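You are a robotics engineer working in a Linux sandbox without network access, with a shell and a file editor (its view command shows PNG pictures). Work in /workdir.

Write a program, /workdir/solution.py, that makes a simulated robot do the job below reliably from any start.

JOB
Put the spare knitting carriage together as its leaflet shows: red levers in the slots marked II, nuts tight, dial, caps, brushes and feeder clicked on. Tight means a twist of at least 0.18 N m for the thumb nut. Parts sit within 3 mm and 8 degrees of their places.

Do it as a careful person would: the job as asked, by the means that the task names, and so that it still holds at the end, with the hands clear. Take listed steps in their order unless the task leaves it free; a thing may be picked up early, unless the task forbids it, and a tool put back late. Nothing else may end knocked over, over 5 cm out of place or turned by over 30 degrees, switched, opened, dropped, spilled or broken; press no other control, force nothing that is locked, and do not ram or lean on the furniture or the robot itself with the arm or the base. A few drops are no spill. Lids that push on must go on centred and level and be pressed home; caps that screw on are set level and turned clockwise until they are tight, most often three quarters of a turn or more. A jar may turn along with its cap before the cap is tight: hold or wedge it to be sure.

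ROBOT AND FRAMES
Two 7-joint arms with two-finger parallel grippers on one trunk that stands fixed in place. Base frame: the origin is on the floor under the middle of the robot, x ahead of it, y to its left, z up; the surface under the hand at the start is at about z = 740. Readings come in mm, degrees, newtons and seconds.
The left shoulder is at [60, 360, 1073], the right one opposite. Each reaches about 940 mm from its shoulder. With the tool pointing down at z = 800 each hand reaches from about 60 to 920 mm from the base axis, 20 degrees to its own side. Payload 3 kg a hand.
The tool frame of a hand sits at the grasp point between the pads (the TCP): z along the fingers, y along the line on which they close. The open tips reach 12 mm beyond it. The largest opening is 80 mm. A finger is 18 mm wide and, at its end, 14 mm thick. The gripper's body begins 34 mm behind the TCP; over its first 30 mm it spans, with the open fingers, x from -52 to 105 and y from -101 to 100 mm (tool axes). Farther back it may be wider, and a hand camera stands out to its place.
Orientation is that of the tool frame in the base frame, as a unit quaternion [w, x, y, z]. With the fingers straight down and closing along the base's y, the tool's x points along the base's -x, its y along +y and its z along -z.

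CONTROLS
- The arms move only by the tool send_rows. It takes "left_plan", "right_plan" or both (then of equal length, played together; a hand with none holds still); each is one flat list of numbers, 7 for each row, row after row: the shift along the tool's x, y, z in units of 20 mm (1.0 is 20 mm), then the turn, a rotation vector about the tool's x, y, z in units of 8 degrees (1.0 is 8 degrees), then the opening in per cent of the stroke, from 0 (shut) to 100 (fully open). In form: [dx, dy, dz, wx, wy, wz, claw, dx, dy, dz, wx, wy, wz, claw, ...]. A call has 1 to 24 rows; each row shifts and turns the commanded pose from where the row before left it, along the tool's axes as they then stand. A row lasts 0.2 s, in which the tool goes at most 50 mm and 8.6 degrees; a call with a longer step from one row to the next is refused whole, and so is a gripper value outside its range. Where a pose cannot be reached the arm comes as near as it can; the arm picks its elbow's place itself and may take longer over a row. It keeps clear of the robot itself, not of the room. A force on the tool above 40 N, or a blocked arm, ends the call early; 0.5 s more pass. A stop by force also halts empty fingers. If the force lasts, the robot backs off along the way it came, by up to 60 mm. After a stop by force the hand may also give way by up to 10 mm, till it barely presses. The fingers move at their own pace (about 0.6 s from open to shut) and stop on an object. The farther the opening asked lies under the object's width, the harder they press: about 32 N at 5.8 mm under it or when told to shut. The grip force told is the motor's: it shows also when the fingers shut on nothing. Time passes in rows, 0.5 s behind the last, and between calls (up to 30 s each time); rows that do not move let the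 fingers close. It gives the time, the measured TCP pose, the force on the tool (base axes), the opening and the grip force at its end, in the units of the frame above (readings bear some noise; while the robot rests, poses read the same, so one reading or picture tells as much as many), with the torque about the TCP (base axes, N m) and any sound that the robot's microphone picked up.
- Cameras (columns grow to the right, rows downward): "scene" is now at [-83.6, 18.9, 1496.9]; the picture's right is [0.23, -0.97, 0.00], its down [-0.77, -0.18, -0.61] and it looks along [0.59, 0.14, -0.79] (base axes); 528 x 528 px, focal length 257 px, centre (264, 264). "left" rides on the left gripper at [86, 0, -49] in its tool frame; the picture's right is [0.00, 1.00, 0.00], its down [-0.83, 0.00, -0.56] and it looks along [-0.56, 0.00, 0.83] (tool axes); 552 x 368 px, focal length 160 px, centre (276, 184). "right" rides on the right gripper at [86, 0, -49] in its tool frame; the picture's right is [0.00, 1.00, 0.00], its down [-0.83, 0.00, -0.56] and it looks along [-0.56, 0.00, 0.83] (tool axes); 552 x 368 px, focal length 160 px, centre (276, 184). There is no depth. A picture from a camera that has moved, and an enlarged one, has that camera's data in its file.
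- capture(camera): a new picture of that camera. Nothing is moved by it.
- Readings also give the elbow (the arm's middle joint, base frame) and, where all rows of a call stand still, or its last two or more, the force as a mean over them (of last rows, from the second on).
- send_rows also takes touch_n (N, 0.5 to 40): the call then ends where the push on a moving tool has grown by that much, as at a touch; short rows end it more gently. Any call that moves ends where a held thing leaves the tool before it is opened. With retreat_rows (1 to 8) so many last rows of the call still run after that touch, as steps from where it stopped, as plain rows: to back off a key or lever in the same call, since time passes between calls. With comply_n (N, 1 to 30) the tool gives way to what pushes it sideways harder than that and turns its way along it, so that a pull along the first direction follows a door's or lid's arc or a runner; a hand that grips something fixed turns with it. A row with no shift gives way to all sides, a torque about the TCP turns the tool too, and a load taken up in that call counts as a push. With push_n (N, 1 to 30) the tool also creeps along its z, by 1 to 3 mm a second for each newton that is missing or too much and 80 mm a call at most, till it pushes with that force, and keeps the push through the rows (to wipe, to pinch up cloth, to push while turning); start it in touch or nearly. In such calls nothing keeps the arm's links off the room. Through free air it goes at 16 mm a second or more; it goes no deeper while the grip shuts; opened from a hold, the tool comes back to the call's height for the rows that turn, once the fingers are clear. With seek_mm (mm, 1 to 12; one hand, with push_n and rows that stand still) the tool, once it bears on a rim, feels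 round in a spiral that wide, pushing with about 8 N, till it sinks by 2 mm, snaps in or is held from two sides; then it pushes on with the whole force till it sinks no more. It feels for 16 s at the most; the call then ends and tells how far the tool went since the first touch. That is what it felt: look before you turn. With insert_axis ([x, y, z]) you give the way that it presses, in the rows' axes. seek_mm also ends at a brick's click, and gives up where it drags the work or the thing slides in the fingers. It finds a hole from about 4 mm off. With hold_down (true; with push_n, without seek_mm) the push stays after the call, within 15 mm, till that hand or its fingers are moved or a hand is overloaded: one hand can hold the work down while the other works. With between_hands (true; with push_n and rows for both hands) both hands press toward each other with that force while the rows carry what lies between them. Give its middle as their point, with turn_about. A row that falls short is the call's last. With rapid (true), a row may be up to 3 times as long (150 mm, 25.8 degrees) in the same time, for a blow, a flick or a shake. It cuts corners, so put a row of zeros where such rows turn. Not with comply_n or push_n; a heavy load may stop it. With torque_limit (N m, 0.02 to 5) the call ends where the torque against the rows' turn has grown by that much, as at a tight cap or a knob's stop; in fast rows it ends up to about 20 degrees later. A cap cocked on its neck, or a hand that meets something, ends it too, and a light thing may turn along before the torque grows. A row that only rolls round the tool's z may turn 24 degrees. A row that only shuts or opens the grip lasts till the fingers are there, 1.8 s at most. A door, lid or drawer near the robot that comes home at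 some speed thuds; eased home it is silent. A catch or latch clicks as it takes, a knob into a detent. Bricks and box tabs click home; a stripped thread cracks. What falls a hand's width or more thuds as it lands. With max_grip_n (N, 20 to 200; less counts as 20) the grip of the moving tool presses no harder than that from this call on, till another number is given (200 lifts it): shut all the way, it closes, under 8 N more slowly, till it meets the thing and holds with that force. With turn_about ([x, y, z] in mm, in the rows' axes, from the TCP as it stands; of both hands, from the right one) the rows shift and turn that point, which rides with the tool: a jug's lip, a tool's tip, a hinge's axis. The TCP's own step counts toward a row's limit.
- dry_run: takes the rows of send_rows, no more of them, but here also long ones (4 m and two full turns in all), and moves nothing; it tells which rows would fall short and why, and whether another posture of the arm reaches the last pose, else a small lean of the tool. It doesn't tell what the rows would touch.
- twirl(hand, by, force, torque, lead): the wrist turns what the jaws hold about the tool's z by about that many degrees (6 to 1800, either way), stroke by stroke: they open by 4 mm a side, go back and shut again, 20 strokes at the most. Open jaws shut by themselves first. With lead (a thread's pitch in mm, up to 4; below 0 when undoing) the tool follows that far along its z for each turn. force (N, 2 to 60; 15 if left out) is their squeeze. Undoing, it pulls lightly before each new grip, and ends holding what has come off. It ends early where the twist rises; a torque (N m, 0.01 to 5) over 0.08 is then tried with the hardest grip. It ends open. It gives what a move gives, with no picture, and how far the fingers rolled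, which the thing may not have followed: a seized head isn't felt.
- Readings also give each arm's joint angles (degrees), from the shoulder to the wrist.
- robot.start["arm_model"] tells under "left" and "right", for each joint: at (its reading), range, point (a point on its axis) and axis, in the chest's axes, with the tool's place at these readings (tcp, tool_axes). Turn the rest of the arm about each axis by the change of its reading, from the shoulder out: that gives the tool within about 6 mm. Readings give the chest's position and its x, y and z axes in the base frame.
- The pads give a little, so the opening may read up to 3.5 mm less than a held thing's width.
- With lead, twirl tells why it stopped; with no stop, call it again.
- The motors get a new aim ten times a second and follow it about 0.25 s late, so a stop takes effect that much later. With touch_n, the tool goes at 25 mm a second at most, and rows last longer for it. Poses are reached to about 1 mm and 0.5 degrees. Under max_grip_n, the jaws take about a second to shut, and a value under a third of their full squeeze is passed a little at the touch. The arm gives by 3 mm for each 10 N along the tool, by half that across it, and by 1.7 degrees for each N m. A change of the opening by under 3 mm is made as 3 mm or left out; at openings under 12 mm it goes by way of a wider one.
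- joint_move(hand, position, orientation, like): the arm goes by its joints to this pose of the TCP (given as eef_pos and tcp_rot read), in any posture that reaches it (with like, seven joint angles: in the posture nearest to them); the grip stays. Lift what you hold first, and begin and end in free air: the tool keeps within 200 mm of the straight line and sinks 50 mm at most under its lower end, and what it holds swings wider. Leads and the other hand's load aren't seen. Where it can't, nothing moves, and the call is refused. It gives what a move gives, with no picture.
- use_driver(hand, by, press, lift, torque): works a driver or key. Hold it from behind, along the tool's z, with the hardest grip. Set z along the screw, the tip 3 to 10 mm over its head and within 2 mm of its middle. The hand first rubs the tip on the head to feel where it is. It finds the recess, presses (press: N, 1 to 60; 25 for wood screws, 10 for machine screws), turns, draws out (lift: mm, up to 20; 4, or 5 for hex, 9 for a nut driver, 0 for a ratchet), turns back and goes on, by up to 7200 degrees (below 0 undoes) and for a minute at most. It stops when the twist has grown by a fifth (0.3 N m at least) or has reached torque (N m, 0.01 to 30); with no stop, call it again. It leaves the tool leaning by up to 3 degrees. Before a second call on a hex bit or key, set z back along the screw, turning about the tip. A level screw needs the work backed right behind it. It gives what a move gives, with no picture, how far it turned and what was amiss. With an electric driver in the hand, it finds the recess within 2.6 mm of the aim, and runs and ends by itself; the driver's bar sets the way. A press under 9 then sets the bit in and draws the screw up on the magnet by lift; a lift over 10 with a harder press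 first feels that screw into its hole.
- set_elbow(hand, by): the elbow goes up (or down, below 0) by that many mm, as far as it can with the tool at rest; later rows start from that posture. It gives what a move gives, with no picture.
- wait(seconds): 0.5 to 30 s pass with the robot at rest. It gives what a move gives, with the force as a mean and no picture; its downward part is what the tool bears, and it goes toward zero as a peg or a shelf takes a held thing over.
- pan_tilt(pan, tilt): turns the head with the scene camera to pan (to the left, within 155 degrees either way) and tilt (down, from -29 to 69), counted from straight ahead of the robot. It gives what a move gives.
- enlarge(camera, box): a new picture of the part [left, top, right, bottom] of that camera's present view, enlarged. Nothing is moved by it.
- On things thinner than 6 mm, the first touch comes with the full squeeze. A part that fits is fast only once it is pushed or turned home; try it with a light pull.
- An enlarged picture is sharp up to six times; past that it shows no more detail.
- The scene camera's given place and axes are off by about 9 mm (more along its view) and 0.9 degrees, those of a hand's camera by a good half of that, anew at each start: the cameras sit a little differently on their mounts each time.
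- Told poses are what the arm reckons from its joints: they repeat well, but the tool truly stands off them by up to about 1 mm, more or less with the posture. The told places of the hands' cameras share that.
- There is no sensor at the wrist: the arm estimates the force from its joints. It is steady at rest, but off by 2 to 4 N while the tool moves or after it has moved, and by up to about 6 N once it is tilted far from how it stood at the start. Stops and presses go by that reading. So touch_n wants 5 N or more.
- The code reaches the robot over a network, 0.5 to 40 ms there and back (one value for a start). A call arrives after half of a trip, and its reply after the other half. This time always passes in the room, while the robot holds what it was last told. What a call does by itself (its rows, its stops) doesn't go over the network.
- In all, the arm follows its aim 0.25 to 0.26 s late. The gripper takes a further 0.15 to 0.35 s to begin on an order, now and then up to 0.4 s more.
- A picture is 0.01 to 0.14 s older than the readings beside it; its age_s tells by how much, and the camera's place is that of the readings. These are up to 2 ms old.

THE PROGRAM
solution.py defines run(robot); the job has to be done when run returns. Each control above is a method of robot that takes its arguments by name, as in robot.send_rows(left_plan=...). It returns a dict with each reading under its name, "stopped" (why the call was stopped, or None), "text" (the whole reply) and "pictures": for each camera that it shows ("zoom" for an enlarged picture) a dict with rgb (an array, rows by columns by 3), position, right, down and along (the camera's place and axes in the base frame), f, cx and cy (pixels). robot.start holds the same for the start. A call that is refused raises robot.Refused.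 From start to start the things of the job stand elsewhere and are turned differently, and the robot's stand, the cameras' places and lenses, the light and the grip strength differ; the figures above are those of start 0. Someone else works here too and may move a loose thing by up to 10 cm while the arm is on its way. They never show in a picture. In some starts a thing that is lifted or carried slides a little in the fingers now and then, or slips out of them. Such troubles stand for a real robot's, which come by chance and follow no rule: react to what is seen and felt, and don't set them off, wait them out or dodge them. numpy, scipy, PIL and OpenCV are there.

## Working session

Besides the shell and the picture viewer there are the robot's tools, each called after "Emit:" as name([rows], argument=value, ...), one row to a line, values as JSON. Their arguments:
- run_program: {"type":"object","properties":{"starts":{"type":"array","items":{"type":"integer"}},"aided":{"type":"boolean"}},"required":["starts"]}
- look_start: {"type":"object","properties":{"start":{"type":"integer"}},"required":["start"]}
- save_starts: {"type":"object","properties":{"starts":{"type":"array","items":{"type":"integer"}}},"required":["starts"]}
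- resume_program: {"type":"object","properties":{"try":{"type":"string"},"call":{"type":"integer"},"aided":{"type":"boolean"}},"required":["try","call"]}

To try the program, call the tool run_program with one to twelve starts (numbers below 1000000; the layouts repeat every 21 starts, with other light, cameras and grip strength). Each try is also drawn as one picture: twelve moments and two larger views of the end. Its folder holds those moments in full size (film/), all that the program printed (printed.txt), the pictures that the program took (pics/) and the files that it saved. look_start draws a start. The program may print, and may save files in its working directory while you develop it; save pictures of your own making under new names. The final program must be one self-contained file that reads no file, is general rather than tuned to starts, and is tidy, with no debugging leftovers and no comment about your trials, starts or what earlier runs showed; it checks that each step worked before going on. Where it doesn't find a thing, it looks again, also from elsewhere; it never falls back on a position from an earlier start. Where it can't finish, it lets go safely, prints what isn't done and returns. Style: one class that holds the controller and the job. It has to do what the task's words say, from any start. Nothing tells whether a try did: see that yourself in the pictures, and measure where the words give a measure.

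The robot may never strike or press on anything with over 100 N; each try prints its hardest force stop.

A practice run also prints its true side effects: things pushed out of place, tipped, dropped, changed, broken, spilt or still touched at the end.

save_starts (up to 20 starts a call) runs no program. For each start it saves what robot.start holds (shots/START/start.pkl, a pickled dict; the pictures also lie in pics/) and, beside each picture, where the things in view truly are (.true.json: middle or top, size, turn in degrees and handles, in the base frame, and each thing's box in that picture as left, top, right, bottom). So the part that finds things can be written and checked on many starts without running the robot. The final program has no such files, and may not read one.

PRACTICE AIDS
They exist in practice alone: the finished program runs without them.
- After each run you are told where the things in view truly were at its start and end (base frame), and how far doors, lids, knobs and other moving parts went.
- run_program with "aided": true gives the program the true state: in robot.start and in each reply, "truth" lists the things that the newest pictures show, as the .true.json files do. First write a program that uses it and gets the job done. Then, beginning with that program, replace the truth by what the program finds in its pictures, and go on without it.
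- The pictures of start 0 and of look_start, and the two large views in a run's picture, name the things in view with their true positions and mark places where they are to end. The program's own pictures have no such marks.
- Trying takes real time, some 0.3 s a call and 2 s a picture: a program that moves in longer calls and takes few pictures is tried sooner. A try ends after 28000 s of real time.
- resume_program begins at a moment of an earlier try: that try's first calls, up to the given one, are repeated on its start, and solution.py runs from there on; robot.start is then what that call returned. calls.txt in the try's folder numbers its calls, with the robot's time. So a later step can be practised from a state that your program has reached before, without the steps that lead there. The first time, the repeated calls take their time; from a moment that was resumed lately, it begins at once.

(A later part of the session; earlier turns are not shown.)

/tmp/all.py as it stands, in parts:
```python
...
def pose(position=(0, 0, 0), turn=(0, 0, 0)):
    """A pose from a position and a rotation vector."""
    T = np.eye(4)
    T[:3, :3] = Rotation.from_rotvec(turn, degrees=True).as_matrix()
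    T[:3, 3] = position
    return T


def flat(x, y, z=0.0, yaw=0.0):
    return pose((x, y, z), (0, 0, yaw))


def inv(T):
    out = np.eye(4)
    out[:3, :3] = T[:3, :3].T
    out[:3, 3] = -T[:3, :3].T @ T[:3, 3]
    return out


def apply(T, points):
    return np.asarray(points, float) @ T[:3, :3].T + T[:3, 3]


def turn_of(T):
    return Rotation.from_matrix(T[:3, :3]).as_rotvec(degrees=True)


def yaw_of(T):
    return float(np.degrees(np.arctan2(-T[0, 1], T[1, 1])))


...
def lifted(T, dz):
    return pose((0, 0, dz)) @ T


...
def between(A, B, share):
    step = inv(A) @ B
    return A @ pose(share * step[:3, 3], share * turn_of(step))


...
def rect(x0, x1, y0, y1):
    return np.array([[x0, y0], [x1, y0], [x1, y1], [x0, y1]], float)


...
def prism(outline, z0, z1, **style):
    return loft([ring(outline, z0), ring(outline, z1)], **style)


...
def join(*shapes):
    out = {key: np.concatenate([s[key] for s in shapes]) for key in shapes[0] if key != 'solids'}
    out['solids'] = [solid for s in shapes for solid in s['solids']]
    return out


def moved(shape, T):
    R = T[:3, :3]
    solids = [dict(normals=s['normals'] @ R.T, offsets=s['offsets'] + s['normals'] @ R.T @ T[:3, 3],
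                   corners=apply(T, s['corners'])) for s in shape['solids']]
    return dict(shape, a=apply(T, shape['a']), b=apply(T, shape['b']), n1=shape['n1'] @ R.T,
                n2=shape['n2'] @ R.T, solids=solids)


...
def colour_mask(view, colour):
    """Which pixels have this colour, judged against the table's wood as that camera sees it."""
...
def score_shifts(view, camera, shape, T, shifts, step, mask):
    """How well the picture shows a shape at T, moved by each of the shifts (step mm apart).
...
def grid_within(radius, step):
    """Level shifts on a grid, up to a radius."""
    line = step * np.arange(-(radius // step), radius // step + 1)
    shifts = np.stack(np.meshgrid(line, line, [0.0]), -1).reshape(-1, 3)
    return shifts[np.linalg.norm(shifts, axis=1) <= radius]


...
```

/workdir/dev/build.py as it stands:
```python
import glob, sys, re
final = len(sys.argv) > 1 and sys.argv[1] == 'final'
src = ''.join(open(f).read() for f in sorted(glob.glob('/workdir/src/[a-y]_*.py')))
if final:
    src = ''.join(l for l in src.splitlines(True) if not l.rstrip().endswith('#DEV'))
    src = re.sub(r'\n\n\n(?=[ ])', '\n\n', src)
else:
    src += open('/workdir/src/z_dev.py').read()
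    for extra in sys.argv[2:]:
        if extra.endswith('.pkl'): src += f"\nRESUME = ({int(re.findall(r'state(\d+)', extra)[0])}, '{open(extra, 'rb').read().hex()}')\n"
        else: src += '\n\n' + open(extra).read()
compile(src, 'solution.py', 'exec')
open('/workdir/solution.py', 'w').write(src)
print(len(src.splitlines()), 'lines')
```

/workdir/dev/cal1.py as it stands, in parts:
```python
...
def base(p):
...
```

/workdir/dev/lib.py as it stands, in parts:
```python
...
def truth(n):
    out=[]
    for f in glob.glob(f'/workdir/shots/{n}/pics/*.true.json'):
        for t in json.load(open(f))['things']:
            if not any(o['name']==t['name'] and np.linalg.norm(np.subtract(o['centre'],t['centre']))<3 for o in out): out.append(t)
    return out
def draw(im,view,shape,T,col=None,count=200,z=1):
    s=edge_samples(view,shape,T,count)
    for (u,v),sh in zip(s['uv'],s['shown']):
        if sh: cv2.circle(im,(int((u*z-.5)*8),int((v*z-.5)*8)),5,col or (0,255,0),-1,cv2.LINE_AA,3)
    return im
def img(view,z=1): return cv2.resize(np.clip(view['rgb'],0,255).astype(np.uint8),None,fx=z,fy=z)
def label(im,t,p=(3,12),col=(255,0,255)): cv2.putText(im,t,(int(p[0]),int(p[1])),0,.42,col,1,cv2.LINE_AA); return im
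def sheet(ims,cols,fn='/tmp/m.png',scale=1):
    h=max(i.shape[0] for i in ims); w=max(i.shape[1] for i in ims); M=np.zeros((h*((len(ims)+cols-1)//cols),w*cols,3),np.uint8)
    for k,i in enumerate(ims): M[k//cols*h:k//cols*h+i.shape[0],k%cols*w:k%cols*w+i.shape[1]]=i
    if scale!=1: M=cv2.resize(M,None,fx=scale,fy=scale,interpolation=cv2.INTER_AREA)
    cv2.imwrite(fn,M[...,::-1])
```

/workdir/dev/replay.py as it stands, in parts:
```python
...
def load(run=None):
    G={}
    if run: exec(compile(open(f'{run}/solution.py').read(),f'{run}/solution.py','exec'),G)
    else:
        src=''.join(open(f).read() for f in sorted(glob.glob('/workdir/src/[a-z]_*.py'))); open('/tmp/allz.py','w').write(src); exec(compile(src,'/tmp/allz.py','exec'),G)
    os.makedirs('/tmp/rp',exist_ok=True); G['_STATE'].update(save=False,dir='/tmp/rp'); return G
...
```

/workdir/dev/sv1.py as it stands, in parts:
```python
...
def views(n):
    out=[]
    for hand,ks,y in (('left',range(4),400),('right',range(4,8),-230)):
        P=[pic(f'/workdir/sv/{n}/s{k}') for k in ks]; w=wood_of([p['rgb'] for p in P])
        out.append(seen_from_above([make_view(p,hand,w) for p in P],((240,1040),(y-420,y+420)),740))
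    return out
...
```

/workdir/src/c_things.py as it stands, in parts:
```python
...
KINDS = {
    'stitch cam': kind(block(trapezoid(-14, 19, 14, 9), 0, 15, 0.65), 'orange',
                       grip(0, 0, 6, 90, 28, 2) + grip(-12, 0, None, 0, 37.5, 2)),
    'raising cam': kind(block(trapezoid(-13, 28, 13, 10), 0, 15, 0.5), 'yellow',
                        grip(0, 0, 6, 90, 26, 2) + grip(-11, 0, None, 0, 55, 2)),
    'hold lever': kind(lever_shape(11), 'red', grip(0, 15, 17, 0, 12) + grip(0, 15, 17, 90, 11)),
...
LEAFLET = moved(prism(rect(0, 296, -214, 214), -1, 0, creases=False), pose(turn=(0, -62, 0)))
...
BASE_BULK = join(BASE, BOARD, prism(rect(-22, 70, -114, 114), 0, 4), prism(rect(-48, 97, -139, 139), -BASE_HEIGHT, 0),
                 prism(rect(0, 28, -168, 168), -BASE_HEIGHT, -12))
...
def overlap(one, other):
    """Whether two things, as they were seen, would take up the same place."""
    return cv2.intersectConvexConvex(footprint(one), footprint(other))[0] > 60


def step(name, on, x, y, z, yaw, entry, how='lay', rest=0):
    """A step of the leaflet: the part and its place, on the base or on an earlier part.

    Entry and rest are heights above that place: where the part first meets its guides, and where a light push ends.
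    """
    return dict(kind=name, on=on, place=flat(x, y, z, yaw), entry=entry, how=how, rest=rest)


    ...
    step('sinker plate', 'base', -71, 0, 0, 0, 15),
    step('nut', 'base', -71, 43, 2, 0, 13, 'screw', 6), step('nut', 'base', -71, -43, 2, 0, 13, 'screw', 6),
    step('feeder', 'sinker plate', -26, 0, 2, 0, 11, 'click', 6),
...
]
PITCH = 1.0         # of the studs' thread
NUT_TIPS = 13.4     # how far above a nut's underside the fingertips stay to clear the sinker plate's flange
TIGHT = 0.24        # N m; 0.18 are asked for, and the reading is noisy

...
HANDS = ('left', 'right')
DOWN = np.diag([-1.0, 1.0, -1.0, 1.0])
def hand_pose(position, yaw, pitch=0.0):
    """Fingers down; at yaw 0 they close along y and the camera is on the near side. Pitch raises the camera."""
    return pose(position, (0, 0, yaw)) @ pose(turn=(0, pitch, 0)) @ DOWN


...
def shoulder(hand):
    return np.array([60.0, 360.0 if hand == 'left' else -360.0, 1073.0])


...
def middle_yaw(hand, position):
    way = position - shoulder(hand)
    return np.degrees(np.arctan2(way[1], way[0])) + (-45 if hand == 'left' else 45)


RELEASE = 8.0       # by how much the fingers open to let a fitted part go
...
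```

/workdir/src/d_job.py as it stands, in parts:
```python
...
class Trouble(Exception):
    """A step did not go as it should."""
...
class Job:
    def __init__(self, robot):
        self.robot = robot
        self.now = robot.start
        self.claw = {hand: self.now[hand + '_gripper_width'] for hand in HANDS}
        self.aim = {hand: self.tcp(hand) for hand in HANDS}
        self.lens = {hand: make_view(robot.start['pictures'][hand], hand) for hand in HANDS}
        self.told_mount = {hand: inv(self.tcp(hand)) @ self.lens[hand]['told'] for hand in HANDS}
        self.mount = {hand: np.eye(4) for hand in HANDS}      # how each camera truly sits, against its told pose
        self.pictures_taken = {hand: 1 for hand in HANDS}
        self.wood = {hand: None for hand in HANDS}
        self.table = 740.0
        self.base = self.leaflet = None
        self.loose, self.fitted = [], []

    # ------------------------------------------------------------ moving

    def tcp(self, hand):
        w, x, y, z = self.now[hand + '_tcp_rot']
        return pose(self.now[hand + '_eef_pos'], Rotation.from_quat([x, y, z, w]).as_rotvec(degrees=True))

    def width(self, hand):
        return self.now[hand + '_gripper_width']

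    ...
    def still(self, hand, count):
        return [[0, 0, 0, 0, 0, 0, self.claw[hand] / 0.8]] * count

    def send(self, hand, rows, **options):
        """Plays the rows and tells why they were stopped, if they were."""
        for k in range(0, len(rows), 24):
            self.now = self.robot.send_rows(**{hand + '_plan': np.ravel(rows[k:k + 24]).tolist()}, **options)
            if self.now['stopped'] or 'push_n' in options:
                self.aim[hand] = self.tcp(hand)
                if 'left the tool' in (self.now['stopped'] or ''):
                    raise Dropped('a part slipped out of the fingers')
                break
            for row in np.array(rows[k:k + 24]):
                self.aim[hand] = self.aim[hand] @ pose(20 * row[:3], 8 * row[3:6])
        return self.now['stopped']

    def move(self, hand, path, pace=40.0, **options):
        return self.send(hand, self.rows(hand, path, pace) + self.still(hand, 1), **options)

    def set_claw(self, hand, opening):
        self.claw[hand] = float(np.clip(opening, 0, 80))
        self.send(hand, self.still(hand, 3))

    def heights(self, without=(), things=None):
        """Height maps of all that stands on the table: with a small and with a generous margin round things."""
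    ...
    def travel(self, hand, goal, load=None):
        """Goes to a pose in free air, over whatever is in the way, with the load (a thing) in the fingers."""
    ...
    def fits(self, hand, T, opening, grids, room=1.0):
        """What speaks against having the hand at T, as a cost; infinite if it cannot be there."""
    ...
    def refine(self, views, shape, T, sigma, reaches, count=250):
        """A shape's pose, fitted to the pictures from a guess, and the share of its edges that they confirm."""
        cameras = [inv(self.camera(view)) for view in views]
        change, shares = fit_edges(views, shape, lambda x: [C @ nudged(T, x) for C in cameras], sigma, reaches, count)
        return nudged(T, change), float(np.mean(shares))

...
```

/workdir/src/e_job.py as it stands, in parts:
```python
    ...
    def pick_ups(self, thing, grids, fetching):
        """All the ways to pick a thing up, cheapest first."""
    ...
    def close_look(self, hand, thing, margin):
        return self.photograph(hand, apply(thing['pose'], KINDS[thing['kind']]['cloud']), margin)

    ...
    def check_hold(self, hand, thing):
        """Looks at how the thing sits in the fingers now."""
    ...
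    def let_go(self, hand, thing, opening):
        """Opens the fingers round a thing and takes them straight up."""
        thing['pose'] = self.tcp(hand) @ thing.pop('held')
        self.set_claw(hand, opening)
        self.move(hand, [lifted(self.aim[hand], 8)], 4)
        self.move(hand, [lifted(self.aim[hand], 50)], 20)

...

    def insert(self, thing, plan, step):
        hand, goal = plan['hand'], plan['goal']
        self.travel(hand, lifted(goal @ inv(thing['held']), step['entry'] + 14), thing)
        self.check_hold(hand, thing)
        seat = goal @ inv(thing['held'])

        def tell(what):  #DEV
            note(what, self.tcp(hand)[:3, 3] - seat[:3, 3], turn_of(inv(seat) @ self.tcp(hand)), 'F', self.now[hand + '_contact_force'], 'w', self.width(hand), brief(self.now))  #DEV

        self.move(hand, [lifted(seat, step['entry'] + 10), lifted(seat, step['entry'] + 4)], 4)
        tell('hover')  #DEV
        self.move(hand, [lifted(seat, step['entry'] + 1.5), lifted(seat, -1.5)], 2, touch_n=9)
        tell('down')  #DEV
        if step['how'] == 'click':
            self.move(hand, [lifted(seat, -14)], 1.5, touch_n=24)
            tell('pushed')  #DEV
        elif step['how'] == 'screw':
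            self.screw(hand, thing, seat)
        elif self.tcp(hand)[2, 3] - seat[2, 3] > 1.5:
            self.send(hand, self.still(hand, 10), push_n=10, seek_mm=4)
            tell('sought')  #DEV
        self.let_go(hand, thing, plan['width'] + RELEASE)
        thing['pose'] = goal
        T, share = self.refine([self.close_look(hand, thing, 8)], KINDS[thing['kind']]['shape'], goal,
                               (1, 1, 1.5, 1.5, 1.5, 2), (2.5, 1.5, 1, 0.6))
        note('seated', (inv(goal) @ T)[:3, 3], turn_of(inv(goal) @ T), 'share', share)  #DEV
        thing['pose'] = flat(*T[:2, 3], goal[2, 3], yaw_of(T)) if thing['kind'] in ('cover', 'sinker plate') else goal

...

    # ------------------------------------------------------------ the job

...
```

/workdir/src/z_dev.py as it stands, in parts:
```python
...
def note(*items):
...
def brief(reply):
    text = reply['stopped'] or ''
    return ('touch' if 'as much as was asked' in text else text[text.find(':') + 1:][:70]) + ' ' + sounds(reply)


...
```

```bash
cd /workdir && python3 - <<'E'
p='src/c_things.py'; s=open(p).read()
s=s.replace("step('nut', 'base', -71, 43, 2, 0, 13, 'screw', 6), step('nut', 'base', -71, -43, 2, 0, 13, 'screw', 6),","step('nut', 'base', -71, 43, 8, 0, 7, 'screw'), step('nut', 'base', -71, -43, 8, 0, 7, 'screw'),")
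s=s.replace("""PITCH = 1.0         # of the studs' thread
NUT_TIPS = 13.4     # how far above a nut's underside the fingertips stay to clear the sinker plate's flange
""","""THREAD = 6.0        # how far a nut runs down its stud, a mm to the turn
NUT_TIPS = 15.5     # how high over the base the fingertips stay on a nut, to clear the sinker plate's flange
""")
open(p,'w').write(s)
p='src/d_job.py'; s=open(p).read()
s=s.replace("""            if self.now['stopped'] or 'push_n' in options:
""","""            self.heard += self.now.get('heard') or ''
            if self.now['stopped'] or 'push_n' in options:
""")
s=s.replace("""        self.loose, self.fitted = [], []
""","""        self.loose, self.fitted = [], []
        self.heard = ''
""")
open(p,'w').write(s)
p='src/e_job.py'; s=open(p).read()
old=s[s.index("    def insert(self"):s.index("    # ------------------------------------------------------------ the job")]
s=s.replace(old,'''    def engage(self, thing, plan, step, seek):
        """Lowers a held thing into its guides, feeling round for them by seek mm if need be. True if it went in."""
        hand = plan['hand']
        self.travel(hand, lifted(plan['goal'] @ inv(thing['held']), step['entry'] + 14), thing)
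        self.check_hold(hand, thing)
        seat = plan['goal'] @ inv(thing['held'])
        if self.fits(hand, seat, plan['width'] + RELEASE - 2, self.heights([thing]), -0.5) == np.inf:
            raise Trouble(f"the {thing['kind']} sits badly in the fingers")

        def went_in():
            note('down', self.tcp(hand)[:3, 3] - seat[:3, 3], 'F', self.now[hand + '_contact_force'], 'w', self.width(hand), brief(self.now))  #DEV
            return self.tcp(hand)[2, 3] - seat[2, 3] < step['rest'] + 1.8

        self.heard = ''
        self.move(hand, [lifted(seat, step['entry'] + 10), lifted(seat, step['entry'] + 4)], 4)
        self.move(hand, [lifted(seat, step['entry'] + 1.5), lifted(seat, -1.5)], 2, touch_n=9)
        if seek and not went_in():
            self.send(hand, self.still(hand, 10), push_n=10, seek_mm=seek)
            self.aim[hand] = self.tcp(hand)
        if not went_in():
            self.move(hand, [lifted(self.aim[hand], step['entry'] + 6)], 4)
            return False
        for force in (22, 30):
            if step['how'] == 'click' and not self.heard:
                self.move(hand, [lifted(self.aim[hand], seat[2, 3] - self.aim[hand][2, 3] - 14)], 1.5, touch_n=force)
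                went_in()  #DEV
        return step['how'] != 'click' or bool(self.heard)

    def insert(self, thing, plan, step):
        hand, goal = plan['hand'], plan['goal']
        if not any(self.engage(thing, plan, step, seek) for seek in (0, 3, 5)):
            raise Trouble(f"the {thing['kind']} did not go into its place")
        self.let_go(hand, thing, plan['width'] + RELEASE)
        thing['pose'] = goal
        view = self.close_look(hand, thing, 8)
        T, share = self.refine([view], KINDS[thing['kind']]['shape'], goal, (2, 2, 0.05, 0.05, 0.05, 2), (3, 2, 1.2, 0.8))
        note('seated', (inv(goal) @ T)[:2, 3], turn_of(inv(goal) @ T)[2], 'share', share)  #DEV
        if thing['kind'] in ('cover', 'sinker plate'):
            thing['pose'] = between(goal, T, 0.5)
        if step['how'] == 'screw':
            self.screw(hand, thing)

    def screw(self, hand, nut):
        """Runs a nut down its stud stroke by stroke, and turns on till the twist shows that it is tight."""
        axis = np.array([*nut['pose'][:2, 3], self.base[2, 3] + NUT_TIPS + 12])
        grids, opened, light = self.heights([nut]), 33.0, 21.0
        yaws = middle_yaw(hand, axis) + np.arange(-150, 151, 5)
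        free = [list(run) for ok, run in itertools.groupby(
            yaws, lambda yaw: self.fits(hand, hand_pose(axis, yaw), opened, grids, 0.3) < np.inf) if ok]
        span = min(max(map(np.ptp, free), default=0) - 16, 138)
        if span < 40:
            raise Trouble('there is no room to turn the nut')
        start = hand_pose(axis, np.mean(max(free, key=len)) + span / 2)
        note('stroke', span, 'from', yaw_of(start @ DOWN))  #DEV
        self.claw[hand] = opened
        self.travel(hand, lifted(start, 30))
        if self.move(hand, [lifted(start, 16), start], 3, touch_n=9):
            raise Trouble('the fingers met the nut')

        def rolls(angle, count, opening):
            rest = [[0, 0, 0, 0, 0, 0, opening / 0.8]]
            return rest + [[0, 0, 0, 0, 0, angle / count / 8, opening / 0.8]] * count + rest

        def twists(count, opening):
            for _ in range(count):
                self.send(hand, rolls(span / 22, 1, opening))
                yield self.now[hand + '_wrist_torque'][2]

        for turns in (THREAD - 0.1, 0.3, 1, 2):
            for _ in range(int(np.ceil(turns * 360 / span))):
                if self.send(hand, rolls(span, 6, light) + rolls(-span, 6, opened)):
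                    note('stroke stopped', brief(self.now))  #DEV
                    self.move(hand, [start])
            idle = np.mean(list(twists(6, opened)))
            readings = list(twists(16, 0))
            twist = np.mean(sorted(readings)[-3:]) - idle
            note('twist', twist, 'idle', idle, readings, 'F', self.now[hand + '_contact_force'], self.now[hand + '_grip_force'], self.heard)  #DEV
            self.set_claw(hand, opened)
            if twist > TIGHT:
                break
            self.move(hand, [start])
        self.move(hand, [lifted(self.aim[hand], 10), lifted(self.aim[hand], 45)], 10)
        nut['pose'] = lifted(nut['pose'], -THREAD)
        if twist <= TIGHT:
            raise Trouble('a nut did not get tight')

''')
open(p,'w').write(s)
E
python3 - <<'E'
import pickle
s=pickle.load(open('/workdir/runs/015_start0/state284.pkl','rb')); s['heard']=''
for t in s['fitted']:
    if t['kind']=='sinker plate': t['pose'][2,3]+=1
pickle.dump(s,open('/tmp/state284.pkl','wb'))
E
python3 dev/build.py dev /tmp/state284.pkl
```

```text
1386 lines
```

Emit:
resume_program(try="015_start0", call=284)

```text
start 0: the program ran to its end; ended at 841 s after 167 calls; force stops 0; side effects: none; picture: runs/020_start0/film.png
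truly, at the start (base frame, mm): raising cam middle [416.0, 254.0, 747.0], turned -22.0 degrees; stitch cam middle [773.0, -198.0, 747.0], turned -87.0 degrees; stitch cam middle [681.0, -240.0, 747.0], turned 146.0 degrees; loose hold lever middle [385.0, 178.0, 756.0], turned 108.0 degrees; loose slip lever middle [481.0, 133.0, 756.0], turned -137.0 degrees; loose hold lever middle [584.0, -265.0, 756.0], turned -127.0 degrees; loose slip lever middle [345.0, -201.0, 756.0], turned 67.0 degrees; carriage cover middle [640.0, 480.0, 759.0], turned 96.0 degrees; dial ring middle [484.0, -67.0, 744.0], turned -177.0 degrees; loose carriage handle middle [836.0, 477.0, 766.0], turned 4.0 degrees; counter tripper middle [653.0, -128.0, 749.0], turned -28.0 degrees; sinker plate middle [366.0, 454.0, 749.0], turned 149.0 degrees; numbered dial middle [840.0, -311.0, 748.0], turned 138.0 degrees; handle cap middle [393.0, -94.0, 748.0], turned 140.0 degrees; handle cap middle [461.0, -233.0, 748.0], turned -3.0 degrees; thumb nut middle [393.0, 86.0, 750.0], turned 41.0 degrees
truly, at the end (base frame, mm): loose hold lever middle [630.0, 237.0, 778.0], turned 90.0 degrees; loose slip lever middle [699.0, 61.0, 778.0], turned -90.0 degrees; loose hold lever middle [630.0, 62.0, 778.0], turned -90.0 degrees; loose slip lever middle [699.0, 237.0, 778.0], turned 90.0 degrees; carriage cover middle [663.0, 150.0, 781.0], turned -90.0 degrees; dial ring middle [639.0, 149.0, 790.0], turned -102.0 degrees; loose carriage handle middle [675.0, 150.0, 812.0], turned -90.0 degrees; counter tripper middle [716.0, 150.0, 795.0], turned -90.0 degrees; sinker plate middle [556.0, 150.0, 769.0], turned -90.0 degrees; numbered dial middle [639.0, 150.0, 803.0], turned 108.0 degrees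; handle cap middle [675.0, 81.0, 802.0], turned 170.0 degrees; thumb nut middle [568.0, 107.0, 774.0], turned 64.0 degrees; brush wheel middle [545.0, 231.0, 774.0], turned 164.0 degrees; thumb nut middle [568.0, 193.0, 774.0], turned 12.0 degrees; brush wheel middle [896.0, -128.0, 749.0], turned 167.0 degrees; yarn feeder middle [543.0, 150.0, 778.0], turned 59.0 degrees
0.60 0.40 2.10]
414  787s closed 19.20 of 20 force [0.60 0.40 2.10] 32.10
415  787s held [-0.01 0.11 0.15 0.12 0.14 -0.01 -0.03 0.20 -0.08] [1.00 1.00] vs plan [-0.46 0.15 -0.10] [0.01 0.18 -0.04]
417  790s slide [0.05 0.01 -0.03] [-0.09 -0.06 -0.02] most 0.07 share 0.99 width 19.20
419  794s down [-0.24 -0.47 8.68] F [1.50 1.30 2.10] w 19.20 touch 
422  797s slide [0.03 0.02 -0.04] [-0.05 0.17 -0.05] most 0.11 share 0.99 width 19.20
424  801s down [-0.04 -0.17 8.48] F [0.30 2.00 2.00] w 19.20 touch 
425  804s down [-0.34 0.23 1.88] F [0.40 1.90 3.90] w 19.20  it sank and bears again, or is held from two sides; the commanded pos the left tool went since the first touch: [-0.3, 0.6, -6.8]
426  806s down [-0.74 0.53 0.18] F [0.30 2.10 4.00] w 19.20 touch heard: snap
430  810s seated [-0.66 -0.21] -0.05 share 0.99
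430  810s STEP 18 brush direct left cost 0.11 from [654.44 -63.81] roll [5.32 [0.00 -0.01 0.00]] -0.29
432  813s sight brush score 0.74 share 0.62 moved [-1.91 -1.97 -0.01] tilt 0.02
435  817s at grasp [-0.36 0.08 -0.60] force [0.50 1.40 1.50]
436  819s closed 15.20 of 16 force [0.60 1.00 0.70] 31.50
437  819s held [0.00 -0.10 -0.45 -0.59 0.15 -0.08 0.05 0.22 0.08] [0.82 0.85] vs plan [-0.37 0.13 0.95] [0.39 0.03 -0.00]
439  824s slide [0.56 -0.04 -0.46] [0.08 0.66 0.18] most 1.01 share 0.88 width 15.20
441  827s down [-0.24 -0.34 8.27] F [0.70 0.90 1.50] w 15.20 touch 
444  830s slide [-0.08 0.09 0.04] [0.22 0.13 0.05] most 0.14 share 0.86 width 15.20
446  834s down [-0.64 0.16 7.07] F [2.10 2.90 0.10] w 15.20 touch 
446  834s down [-0.64 0.16 7.07] F [2.10 2.90 0.10] w 15.20 touch 
447  837s down [-0.14 0.26 -0.43] F [-0.40 1.40 2.30] w 15.20 touch heard: snap
451  841s seated [-0.85 0.09] 0.20 share 0.69
451  841s EXCEPTION ent call last):
  File "solution.py", line 1380, in run
    (job.assemble if RESUME else job.run)()
    ~~~~~~~~~~~~~~~~~~~~~~~~~~~~~~~~~~~~~^^
  File "solution.py", line 1279, in assemble
    self.do_step(step)
    ~~~~~~~~~~~~^^^^^^
  File "solution.py", line 1250, in do_step
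    note('STEP', len(self.fitted), step['kind'], 'direct' if direct else 'fetch', plan['hand'], 'cost', plan['cost'], 'from', thing['pose'][:2, 3], 'roll', wrist_roll(plan['hand'], plan['start'] @ plan['hold']), wrist_roll(plan['hand'], plan['goal'] @ plan['hold'])[0])  #DEV
                                                                                  ~~~~^^^^^^^^
TypeError: 'NoneType' object is not subscriptable

451  841s END real 328.30 cpu 6.18
```

```bash
cd /workdir && head -24 runs/020_start0/printed.txt | cut -c1-230
```

```text
284    0s STEP 15 nut direct left cost 0.39 from [558.99 -127.70] roll [1.57 [-0.00 0.00 0.00]] 18.10
285  499s off by [3.61 0.60 15.68] [22.40 47.20 26.40 89.30 -25.30 49.60 -29.50]
287  500s sight nut score 0.99 share 0.93 moved [-1.46 -1.43 0.06] tilt 0.01
290  505s at grasp [-0.27 -0.04 -0.52] force [0.20 1.90 1.20]
291  506s closed 25.10 of 26 force [0.30 1.90 1.10] 32.10
292  506s held [0.01 0.09 0.14 -0.17 0.14 -0.02 -0.04 0.12 -0.14] [0.95 0.99] vs plan [-0.04 0.15 0.10] [0.31 -0.07 -0.18]
294  511s slide [-0.02 0.01 0.02] [0.08 -0.06 -0.15] most 0.08 share 0.95 width 25.10
296  514s down [0.22 0.24 5.09] F [-2.70 2.10 -1.30] w 25.10 touch 
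299  517s slide [-0.09 0.00 0.08] [-0.04 0.57 -0.19] most 0.23 share 0.95 width 25.10
301  521s down [-0.58 -0.26 0.59] F [0.60 2.90 0.70] w 25.10 touch 
301  521s down [-0.58 -0.26 0.59] F [0.60 2.90 0.70] w 25.10 touch 
305  525s seated [0.07 -0.45] -0.04 share 0.91
305  525s stroke 124.00 from 48.80
347  638s twist 0.46 idle -0.12 [0.27 -0.07 0.05 -0.08 0.15 0.10 0.14 0.43 0.06 0.09 0.08 0.07 0.04 0.26 0.30 0.20] F [-0.40 2.10 1.70] 32.30 
349  642s STEP 16 nut direct left cost 0.90 from [394.11 84.91] roll [-3.75 [0.00 0.00 0.00]] 41.36
351  644s sight nut score 0.91 share 0.95 moved [-0.70 0.36 0.20] tilt 0.00
354  649s at grasp [0.55 -0.38 -0.73] force [-1.10 2.20 2.40]
355  650s closed 25.10 of 26 force [-1.20 2.30 2.30] 32.40
356  650s held [0.00 -0.09 -0.14 0.30 0.18 0.12 -0.14 0.22 0.18] [0.94 0.99] vs plan [-0.58 0.16 0.54] [-0.17 0.09 -0.03]
358  654s slide [0.05 0.00 -0.01] [0.18 0.08 -0.09] most 0.12 share 0.92 width 25.10
360  657s down [-0.38 0.11 0.03] F [0.60 1.40 3.10] w 25.10 touch 
364  662s seated [-0.09 -0.30] 0.36 share 0.92
364  662s stroke 119.00 from 70.53
406  775s twist 0.35 idle -0.07 [0.16 -0.16 0.09 0.03 0.01 -0.05 0.21 0.13 0.42 0.20 0.11 0.10 0.06 0.02 -0.02 0.20] F [0.60 1.70 3.60] 31.90 
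```

```bash
cd /workdir && cat > dev/lays.py <<'E'
"""Builds dev/lays.pkl: layouts with the truth where it is told, else corrected estimates."""
from lib import *
NAMES={'raising cam':'raising cam','stitch cam':'stitch cam','loose hold lever':'hold lever','loose slip lever':'slip lever','dial ring':'ring','counter tripper':'tripper','numbered dial':'dial','thumb nut':'nut','handle cap':'cap','carriage cover':'cover','sinker plate':'sinker plate','loose carriage handle':'handle','brush wheel':'brush','yarn feeder':'feeder'}
out={}
for n in range(20):
    B,L,things=pickle.load(open(f'/tmp/lay{n}.pkl','rb'))
    mids=[apply(T,KINDS[k]['middle'])[:2] for k,T in things]; pairs={}
    for t in truth(n):
        d,i=min((np.linalg.norm(m-t['centre'][:2]),i) for i,((k,T),m) in enumerate(zip(things,mids)) if k==NAMES[t['name']])
        if d<45: pairs[i]=np.array(t['centre'][:2])-mids[i]
        else: print(n,'no match',t['name'],t['centre'],d)
    P=np.array([mids[i] for i in pairs]); D=np.array(list(pairs.values()))
    def corr(p):
        w=np.exp(-np.linalg.norm(P-p,axis=1)/80); return w@D/w.sum()
    res=[]
    for i,(k,T) in enumerate(things):
        res.append(dict(kind=k,pose=flat(*(T[:2,3]+pairs.get(i,corr(mids[i]))),740,yaw_of(T))))
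    for i,a in enumerate(res):
        for b in res[:i]:
            if overlap(a,b): print(n,'overlap',a['kind'],b['kind'],a['pose'][:2,3])
    c=corr(B[:2,3]); out[n]=(flat(*(B[:2,3]+c),762,0),flat(*(L[:2,3]+c),740,yaw_of(L)),res)
    print(n,out[n][0][:2,3].round(),(out[n][1][:2,3]-out[n][0][:2,3]).round(),round(yaw_of(L),1),' '.join(f"{t['kind']}:{r:.0f}" for t in res for r in [min(np.linalg.norm(t['pose'][:2,3]-shoulder(h)[:2]) for h in HANDS)] if r>790))
pickle.dump(out,open('lays.pkl','wb'))
E
cd dev && python3 lays.py
```

```text
0 [635. 144.] [166.  -5.] -0.0 brush:872
1 [633. 248.] [134. -40.] 3.0 brush:813 slip lever:880 handle:827
2 [691.  96.] [114. -59.] -0.0 hold lever:845 hold lever:831 handle:873
3 [645. 152.] [142.  17.] 4.5 dial:863 handle:803
4 [646. 151.] [158.  -5.] -0.0 dial:862 hold lever:804 handle:829
5 [638. 146.] [162.  -3.] -0.0 hold lever:809 nut:814
6 [638. 247.] [162.  -5.] -0.0 handle:831 feeder:887
7 [640. 148.] [134.  43.] -0.0 stitch cam:864 slip lever:848 handle:819
8 [638. 150.] [170. -16.] -0.0 handle:814 brush:790
9 [639. 248.] [150. -15.] -0.0 handle:860 slip lever:855
10 [637.  49.] [150.  68.] -3.0 slip lever:871 hold lever:863 brush:843
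11 [681. 140.] [134. -32.] -4.5 nut:826 brush:829 brush:841
12 [635. 157.] [158.  -3.] -0.0 ring:870 handle:805
13 [637. 300.] [150. -40.] 4.5 dial:835 hold lever:840 handle:846 raising cam:791
14 [636. 200.] [142.  12.] 1.5 brush:811 handle:848
15 [631. 149.] [158.  -8.] -1.5 dial:875 hold lever:796 brush:822 feeder:868
16 [642. 247.] [158.  46.] -0.0 cap:809 nut:836 hold lever:885 handle:845
17 [633. 248.] [162.   9.] 1.5 cap:849 cap:849 brush:792 handle:846
18 [642. 148.] [158.  -4.] -0.0 stitch cam:846 stitch cam:802 handle:841
19 [689. 140.] [114.   3.] -0.0 nut:858 hold lever:813 feeder:837 handle:871
```

```bash
cd /workdir && cat > dev/plan1.py <<'E'
from lib import *
LAY=pickle.load(open('/workdir/dev/lays.pkl','rb'))
def job(n):
    j=Job.__new__(Job); j.table=740.; j.base,j.leaflet,things=LAY[n]; j.loose=[dict(t) for t in things]; j.fitted=[]; return j
if __name__=='__main__':
  for n in range(20):
    j=job(n); msg=[]
    for t in j.loose:
        alone=j.pick_ups(t,j.heights(things=[]),True)
        crowd=j.pick_ups(t,j.heights([t]),True)
        if not crowd or crowd[0]['cost']>14:
            p=t['pose'][:2,3]; r=min(np.linalg.norm(p-shoulder(h)[:2]) for h in HANDS)
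            msg.append(f"{t['kind']}@{p.round()} r{r:.0f} leaf{apply(inv(j.leaflet),t['pose'][:3,3])[:2].round()} alone {len(alone)} crowd {len(crowd)} {crowd[0]['cost'] if crowd else 0:.0f}")
    if msg: print(n,'\n   '.join(msg))
E
cd dev && time python3 plan1.py
```

```text
0 brush@[ 900. -127.] r872 leaf[  98. -266.] alone 0 crowd 0 0
1 slip lever@[879. -38.] r880 leaf[  99. -251.] alone 0 crowd 0 0
2 hold lever@[ 886. -181.] r845 leaf[  80. -217.] alone 0 crowd 0 0
   hold lever@[813. -10.] r831 leaf[  8. -46.] alone 0 crowd 0 0
   cap@[816. 175.] r778 leaf[ 11. 139.] alone 0 crowd 0 0
   feeder@[ 813. -175.] r775 leaf[   7. -211.] alone 0 crowd 0 0
   handle@[930. 427.] r873 leaf[125. 391.] alone 11 crowd 11 20
3 handle@[854. 479.] r803 leaf[ 91. 304.] alone 22 crowd 22 19
4 dial@[ 887. -117.] r862 leaf[  83. -264.] alone 0 crowd 0 0
   hold lever@[758. 119.] r738 leaf[-46. -28.] alone 0 crowd 0 0
5 stitch cam@[725. -29.] r743 leaf[ -74. -173.] alone 0 crowd 0 0
6 feeder@[887. -40.] r887 leaf[  87. -282.] alone 1 crowd 1 32
7 stitch cam@[881. -91.] r864 leaf[ 107. -282.] alone 0 crowd 0 0
9 handle@[889. 590.] r860 leaf[100. 357.] alone 23 crowd 23 18
   slip lever@[860. -58.] r855 leaf[  72. -291.] alone 2 crowd 2 26
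10 slip lever@[ 912. -181.] r871 leaf[ 140. -291.] alone 0 crowd 0 0
11 nut@[ 858. -146.] r826 leaf[  62. -250.] alone 1 crowd 1 17
   raising cam@[648. -23.] r678 leaf[-156. -143.] alone 0 crowd 0 0
12 ring@[ 905. -152.] r870 leaf[ 112. -306.] alone 3 crowd 3 20
14 handle@[893. 518.] r848 leaf[123. 303.] alone 10 crowd 10 22
15 dial@[ 919. -194.] r875 leaf[ 139. -332.] alone 1 crowd 1 19
   feeder@[ 892. -112.] r868 leaf[ 109. -250.] alone 0 crowd 0 0
16 hold lever@[871.   7.] r885 leaf[  71. -286.] alone 2 crowd 2 25
   handle@[872. 593.] r845 leaf[ 72. 300.] alone 8 crowd 8 19
17 feeder@[682.  84.] r681 leaf[-117. -169.] alone 0 crowd 0 0
18 stitch cam@[ 870. -116.] r846 leaf[  70. -260.] alone 2 crowd 2 32
19 handle@[926. 454.] r871 leaf[123. 311.] alone 5 crowd 5 25
real	1m33.782s
user	1m30.278s
sys	0m3.683s
```

```bash
cd /workdir/dev && cat sv1.py | head -20; cat > /tmp/a.py <<'E'
import sys; sys.path.insert(0,'/workdir/dev')
from sv1 import *
from plan1 import job
ims=[]
for n in (2,17,11):
    j=job(n); v=views(n)[1 if n!=17 else 0]; cam=v['told']@v['turn']
    im=img(v)
    draw(im,v,LEAFLET,inv(cam)@j.leaflet,(255,0,255),300); draw(im,v,BASE_BULK,inv(cam)@j.base,(0,255,255),500)
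    for t in j.loose: draw(im,v,KINDS[t['kind']]['shape'],inv(cam)@t['pose'],None,30)
    im=im[250:800, 300:840] if n!=17 else im[250:800,0:540]
    ims.append(label(np.ascontiguousarray(im),str(n)))
sheet(ims,3)
E
python3 /tmp/a.py
```

```text
from lib import *
def views(n):
    out=[]
    for hand,ks,y in (('left',range(4),400),('right',range(4,8),-230)):
        P=[pic(f'/workdir/sv/{n}/s{k}') for k in ks]; w=wood_of([p['rgb'] for p in P])
        out.append(seen_from_above([make_view(p,hand,w) for p in P],((240,1040),(y-420,y+420)),740))
    return out
def turns(a): return [flat(0,0,0,y) for y in a]
if __name__=='__main__':
  ims=[]
  for n in map(int,sys.argv[1:]):
    V=views(n); t0=time.time(); best=[]
    for v in V:
        cam=v['told']@v['turn']
        best+=[(s,T,v) for s,T in search_shape(v,cam,BASE,None,grid_within(330,4)+(650,150,761.5),4,turns(range(-12,13,3)))]
    s,B,v=max(best,key=lambda b:b[0]); cam=v['told']@v['turn']
    x,q=fit_edges([v],BASE,lambda x:[inv(cam)@nudged(B,x)],[4,4,2,.5,.5,3],(4,2,1.5)); B=nudged(B,x)
    L=[]
    for v in V:
        cam=v['told']@v['turn']
```

View /tmp/m.png

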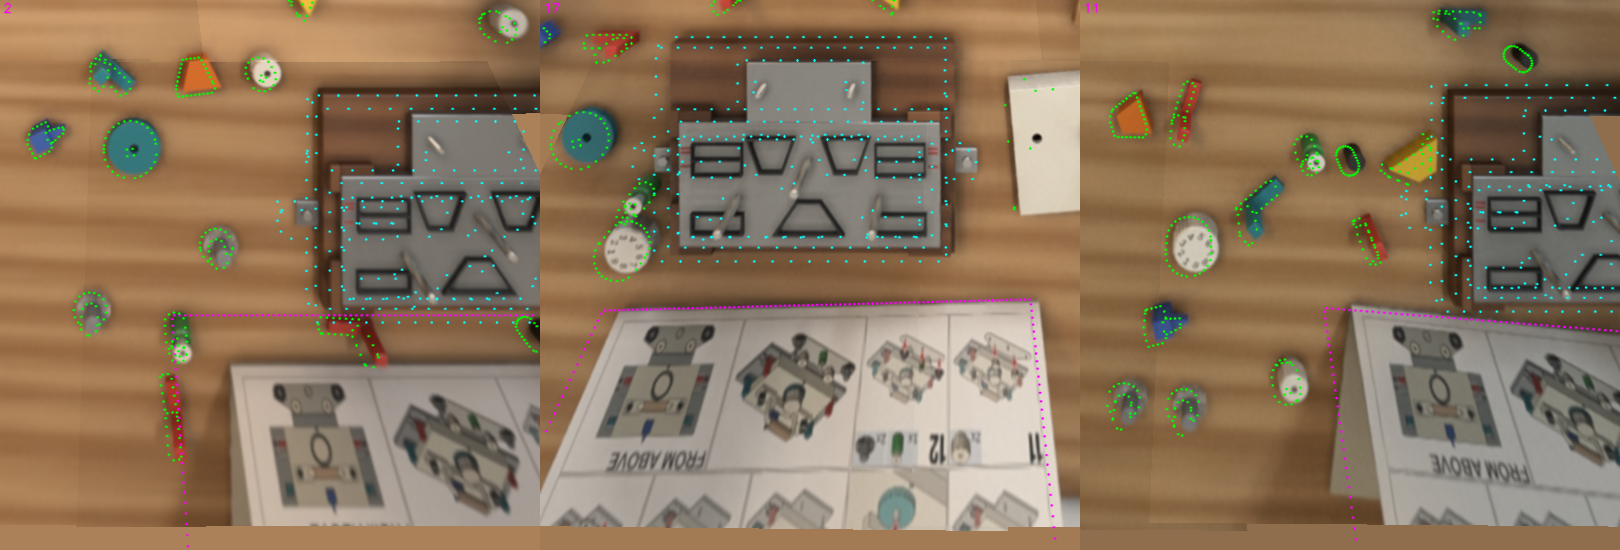

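```bash
cd /workdir/dev && cat > /tmp/a.py <<'E'
import sys; sys.path.insert(0,'/workdir/dev')
from sv1 import *
LOW=moved(prism(rect(0,140,-214,214),-1,0,creases=False),pose(turn=(0,-62,0)))
keep=np.minimum(LOW['a'][:,2],LOW['b'][:,2])<50
LOW={k:(v if k=='solids' else v[keep]) for k,v in LOW.items()}
ims=[]; out={}
for n in range(20):
    B=pickle.load(open(f'/tmp/lay{n}.pkl','rb'))[0]; V=views(n); t0=time.time()
    shifts=grid_within(100,3); best=(0,None)
    for yaw in np.arange(-10,10.1,1):
        T=flat(B[0,3]+170,B[1,3],740,yaw)
        sc=sum(score_shifts(v,v['told']@v['turn'],LOW,T,shifts,8,colour_mask(v,'pale')) for v in V)
        if sc.max()>best[0]: best=(sc.max(),pose(shifts[sc.argmax()])@T)
    T=best[1]; out[n]=T; print(n,round(best[0],2),(T[:2,3]-B[:2,3]).round(),round(yaw_of(T)),round(time.time()-t0,1),end=' | ')
    row=[]
    for v in V[::-1]:
        cam=v['told']@v['turn']; im=img(v); draw(im,v,LEAFLET,inv(cam)@T,(255,0,255),1500); row.append(im[470:800])
    ims.append(label(cv2.resize(np.hstack([row[0][:,250:],row[1][:,:650]]),None,fx=.33,fy=.33,interpolation=cv2.INTER_AREA),str(n)))
sheet(ims,3); pickle.dump(out,open('/tmp/leaf.pkl','wb'))
E
python3 /tmp/a.py
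```

```text
0 1.02 [173.  -6.] 0 2.2 | 1 1.0 [140. -42.] 6 2.0 | 2 1.1 [158.  -6.] 1 2.0 | 3 1.2 [140.  18.] 4 1.9 | 4 0.96 [158.   3.] -2 2.1 | 5 1.02 [158.   6.] 2 1.9 | 6 1.15 [161.  -3.] 0 2.0 | 7 1.18 [134.  45.] 0 2.0 | 8 1.1 [170. -12.] -1 2.1 | 9 1.13 [149. -18.] 0 2.3 | 10 1.11 [161.  30.] -2 2.4 | 11 1.01 [137. -30.] -5 2.2 | 12 1.07 [155.  -6.] 1 1.9 | 13 0.85 [161. -39.] 5 2.0 | 14 1.09 [149.  12.] 2 2.0 | 15 0.86 [170.  -9.] 2 2.0 | 16 0.91 [161.  48.] 0 2.1 | 17 0.77 [158.   9.] 1 2.2 | 18 1.14 [155.   6.] 0 2.0 | 19 0.9 [161.   6.] 3 2.0 | 
```

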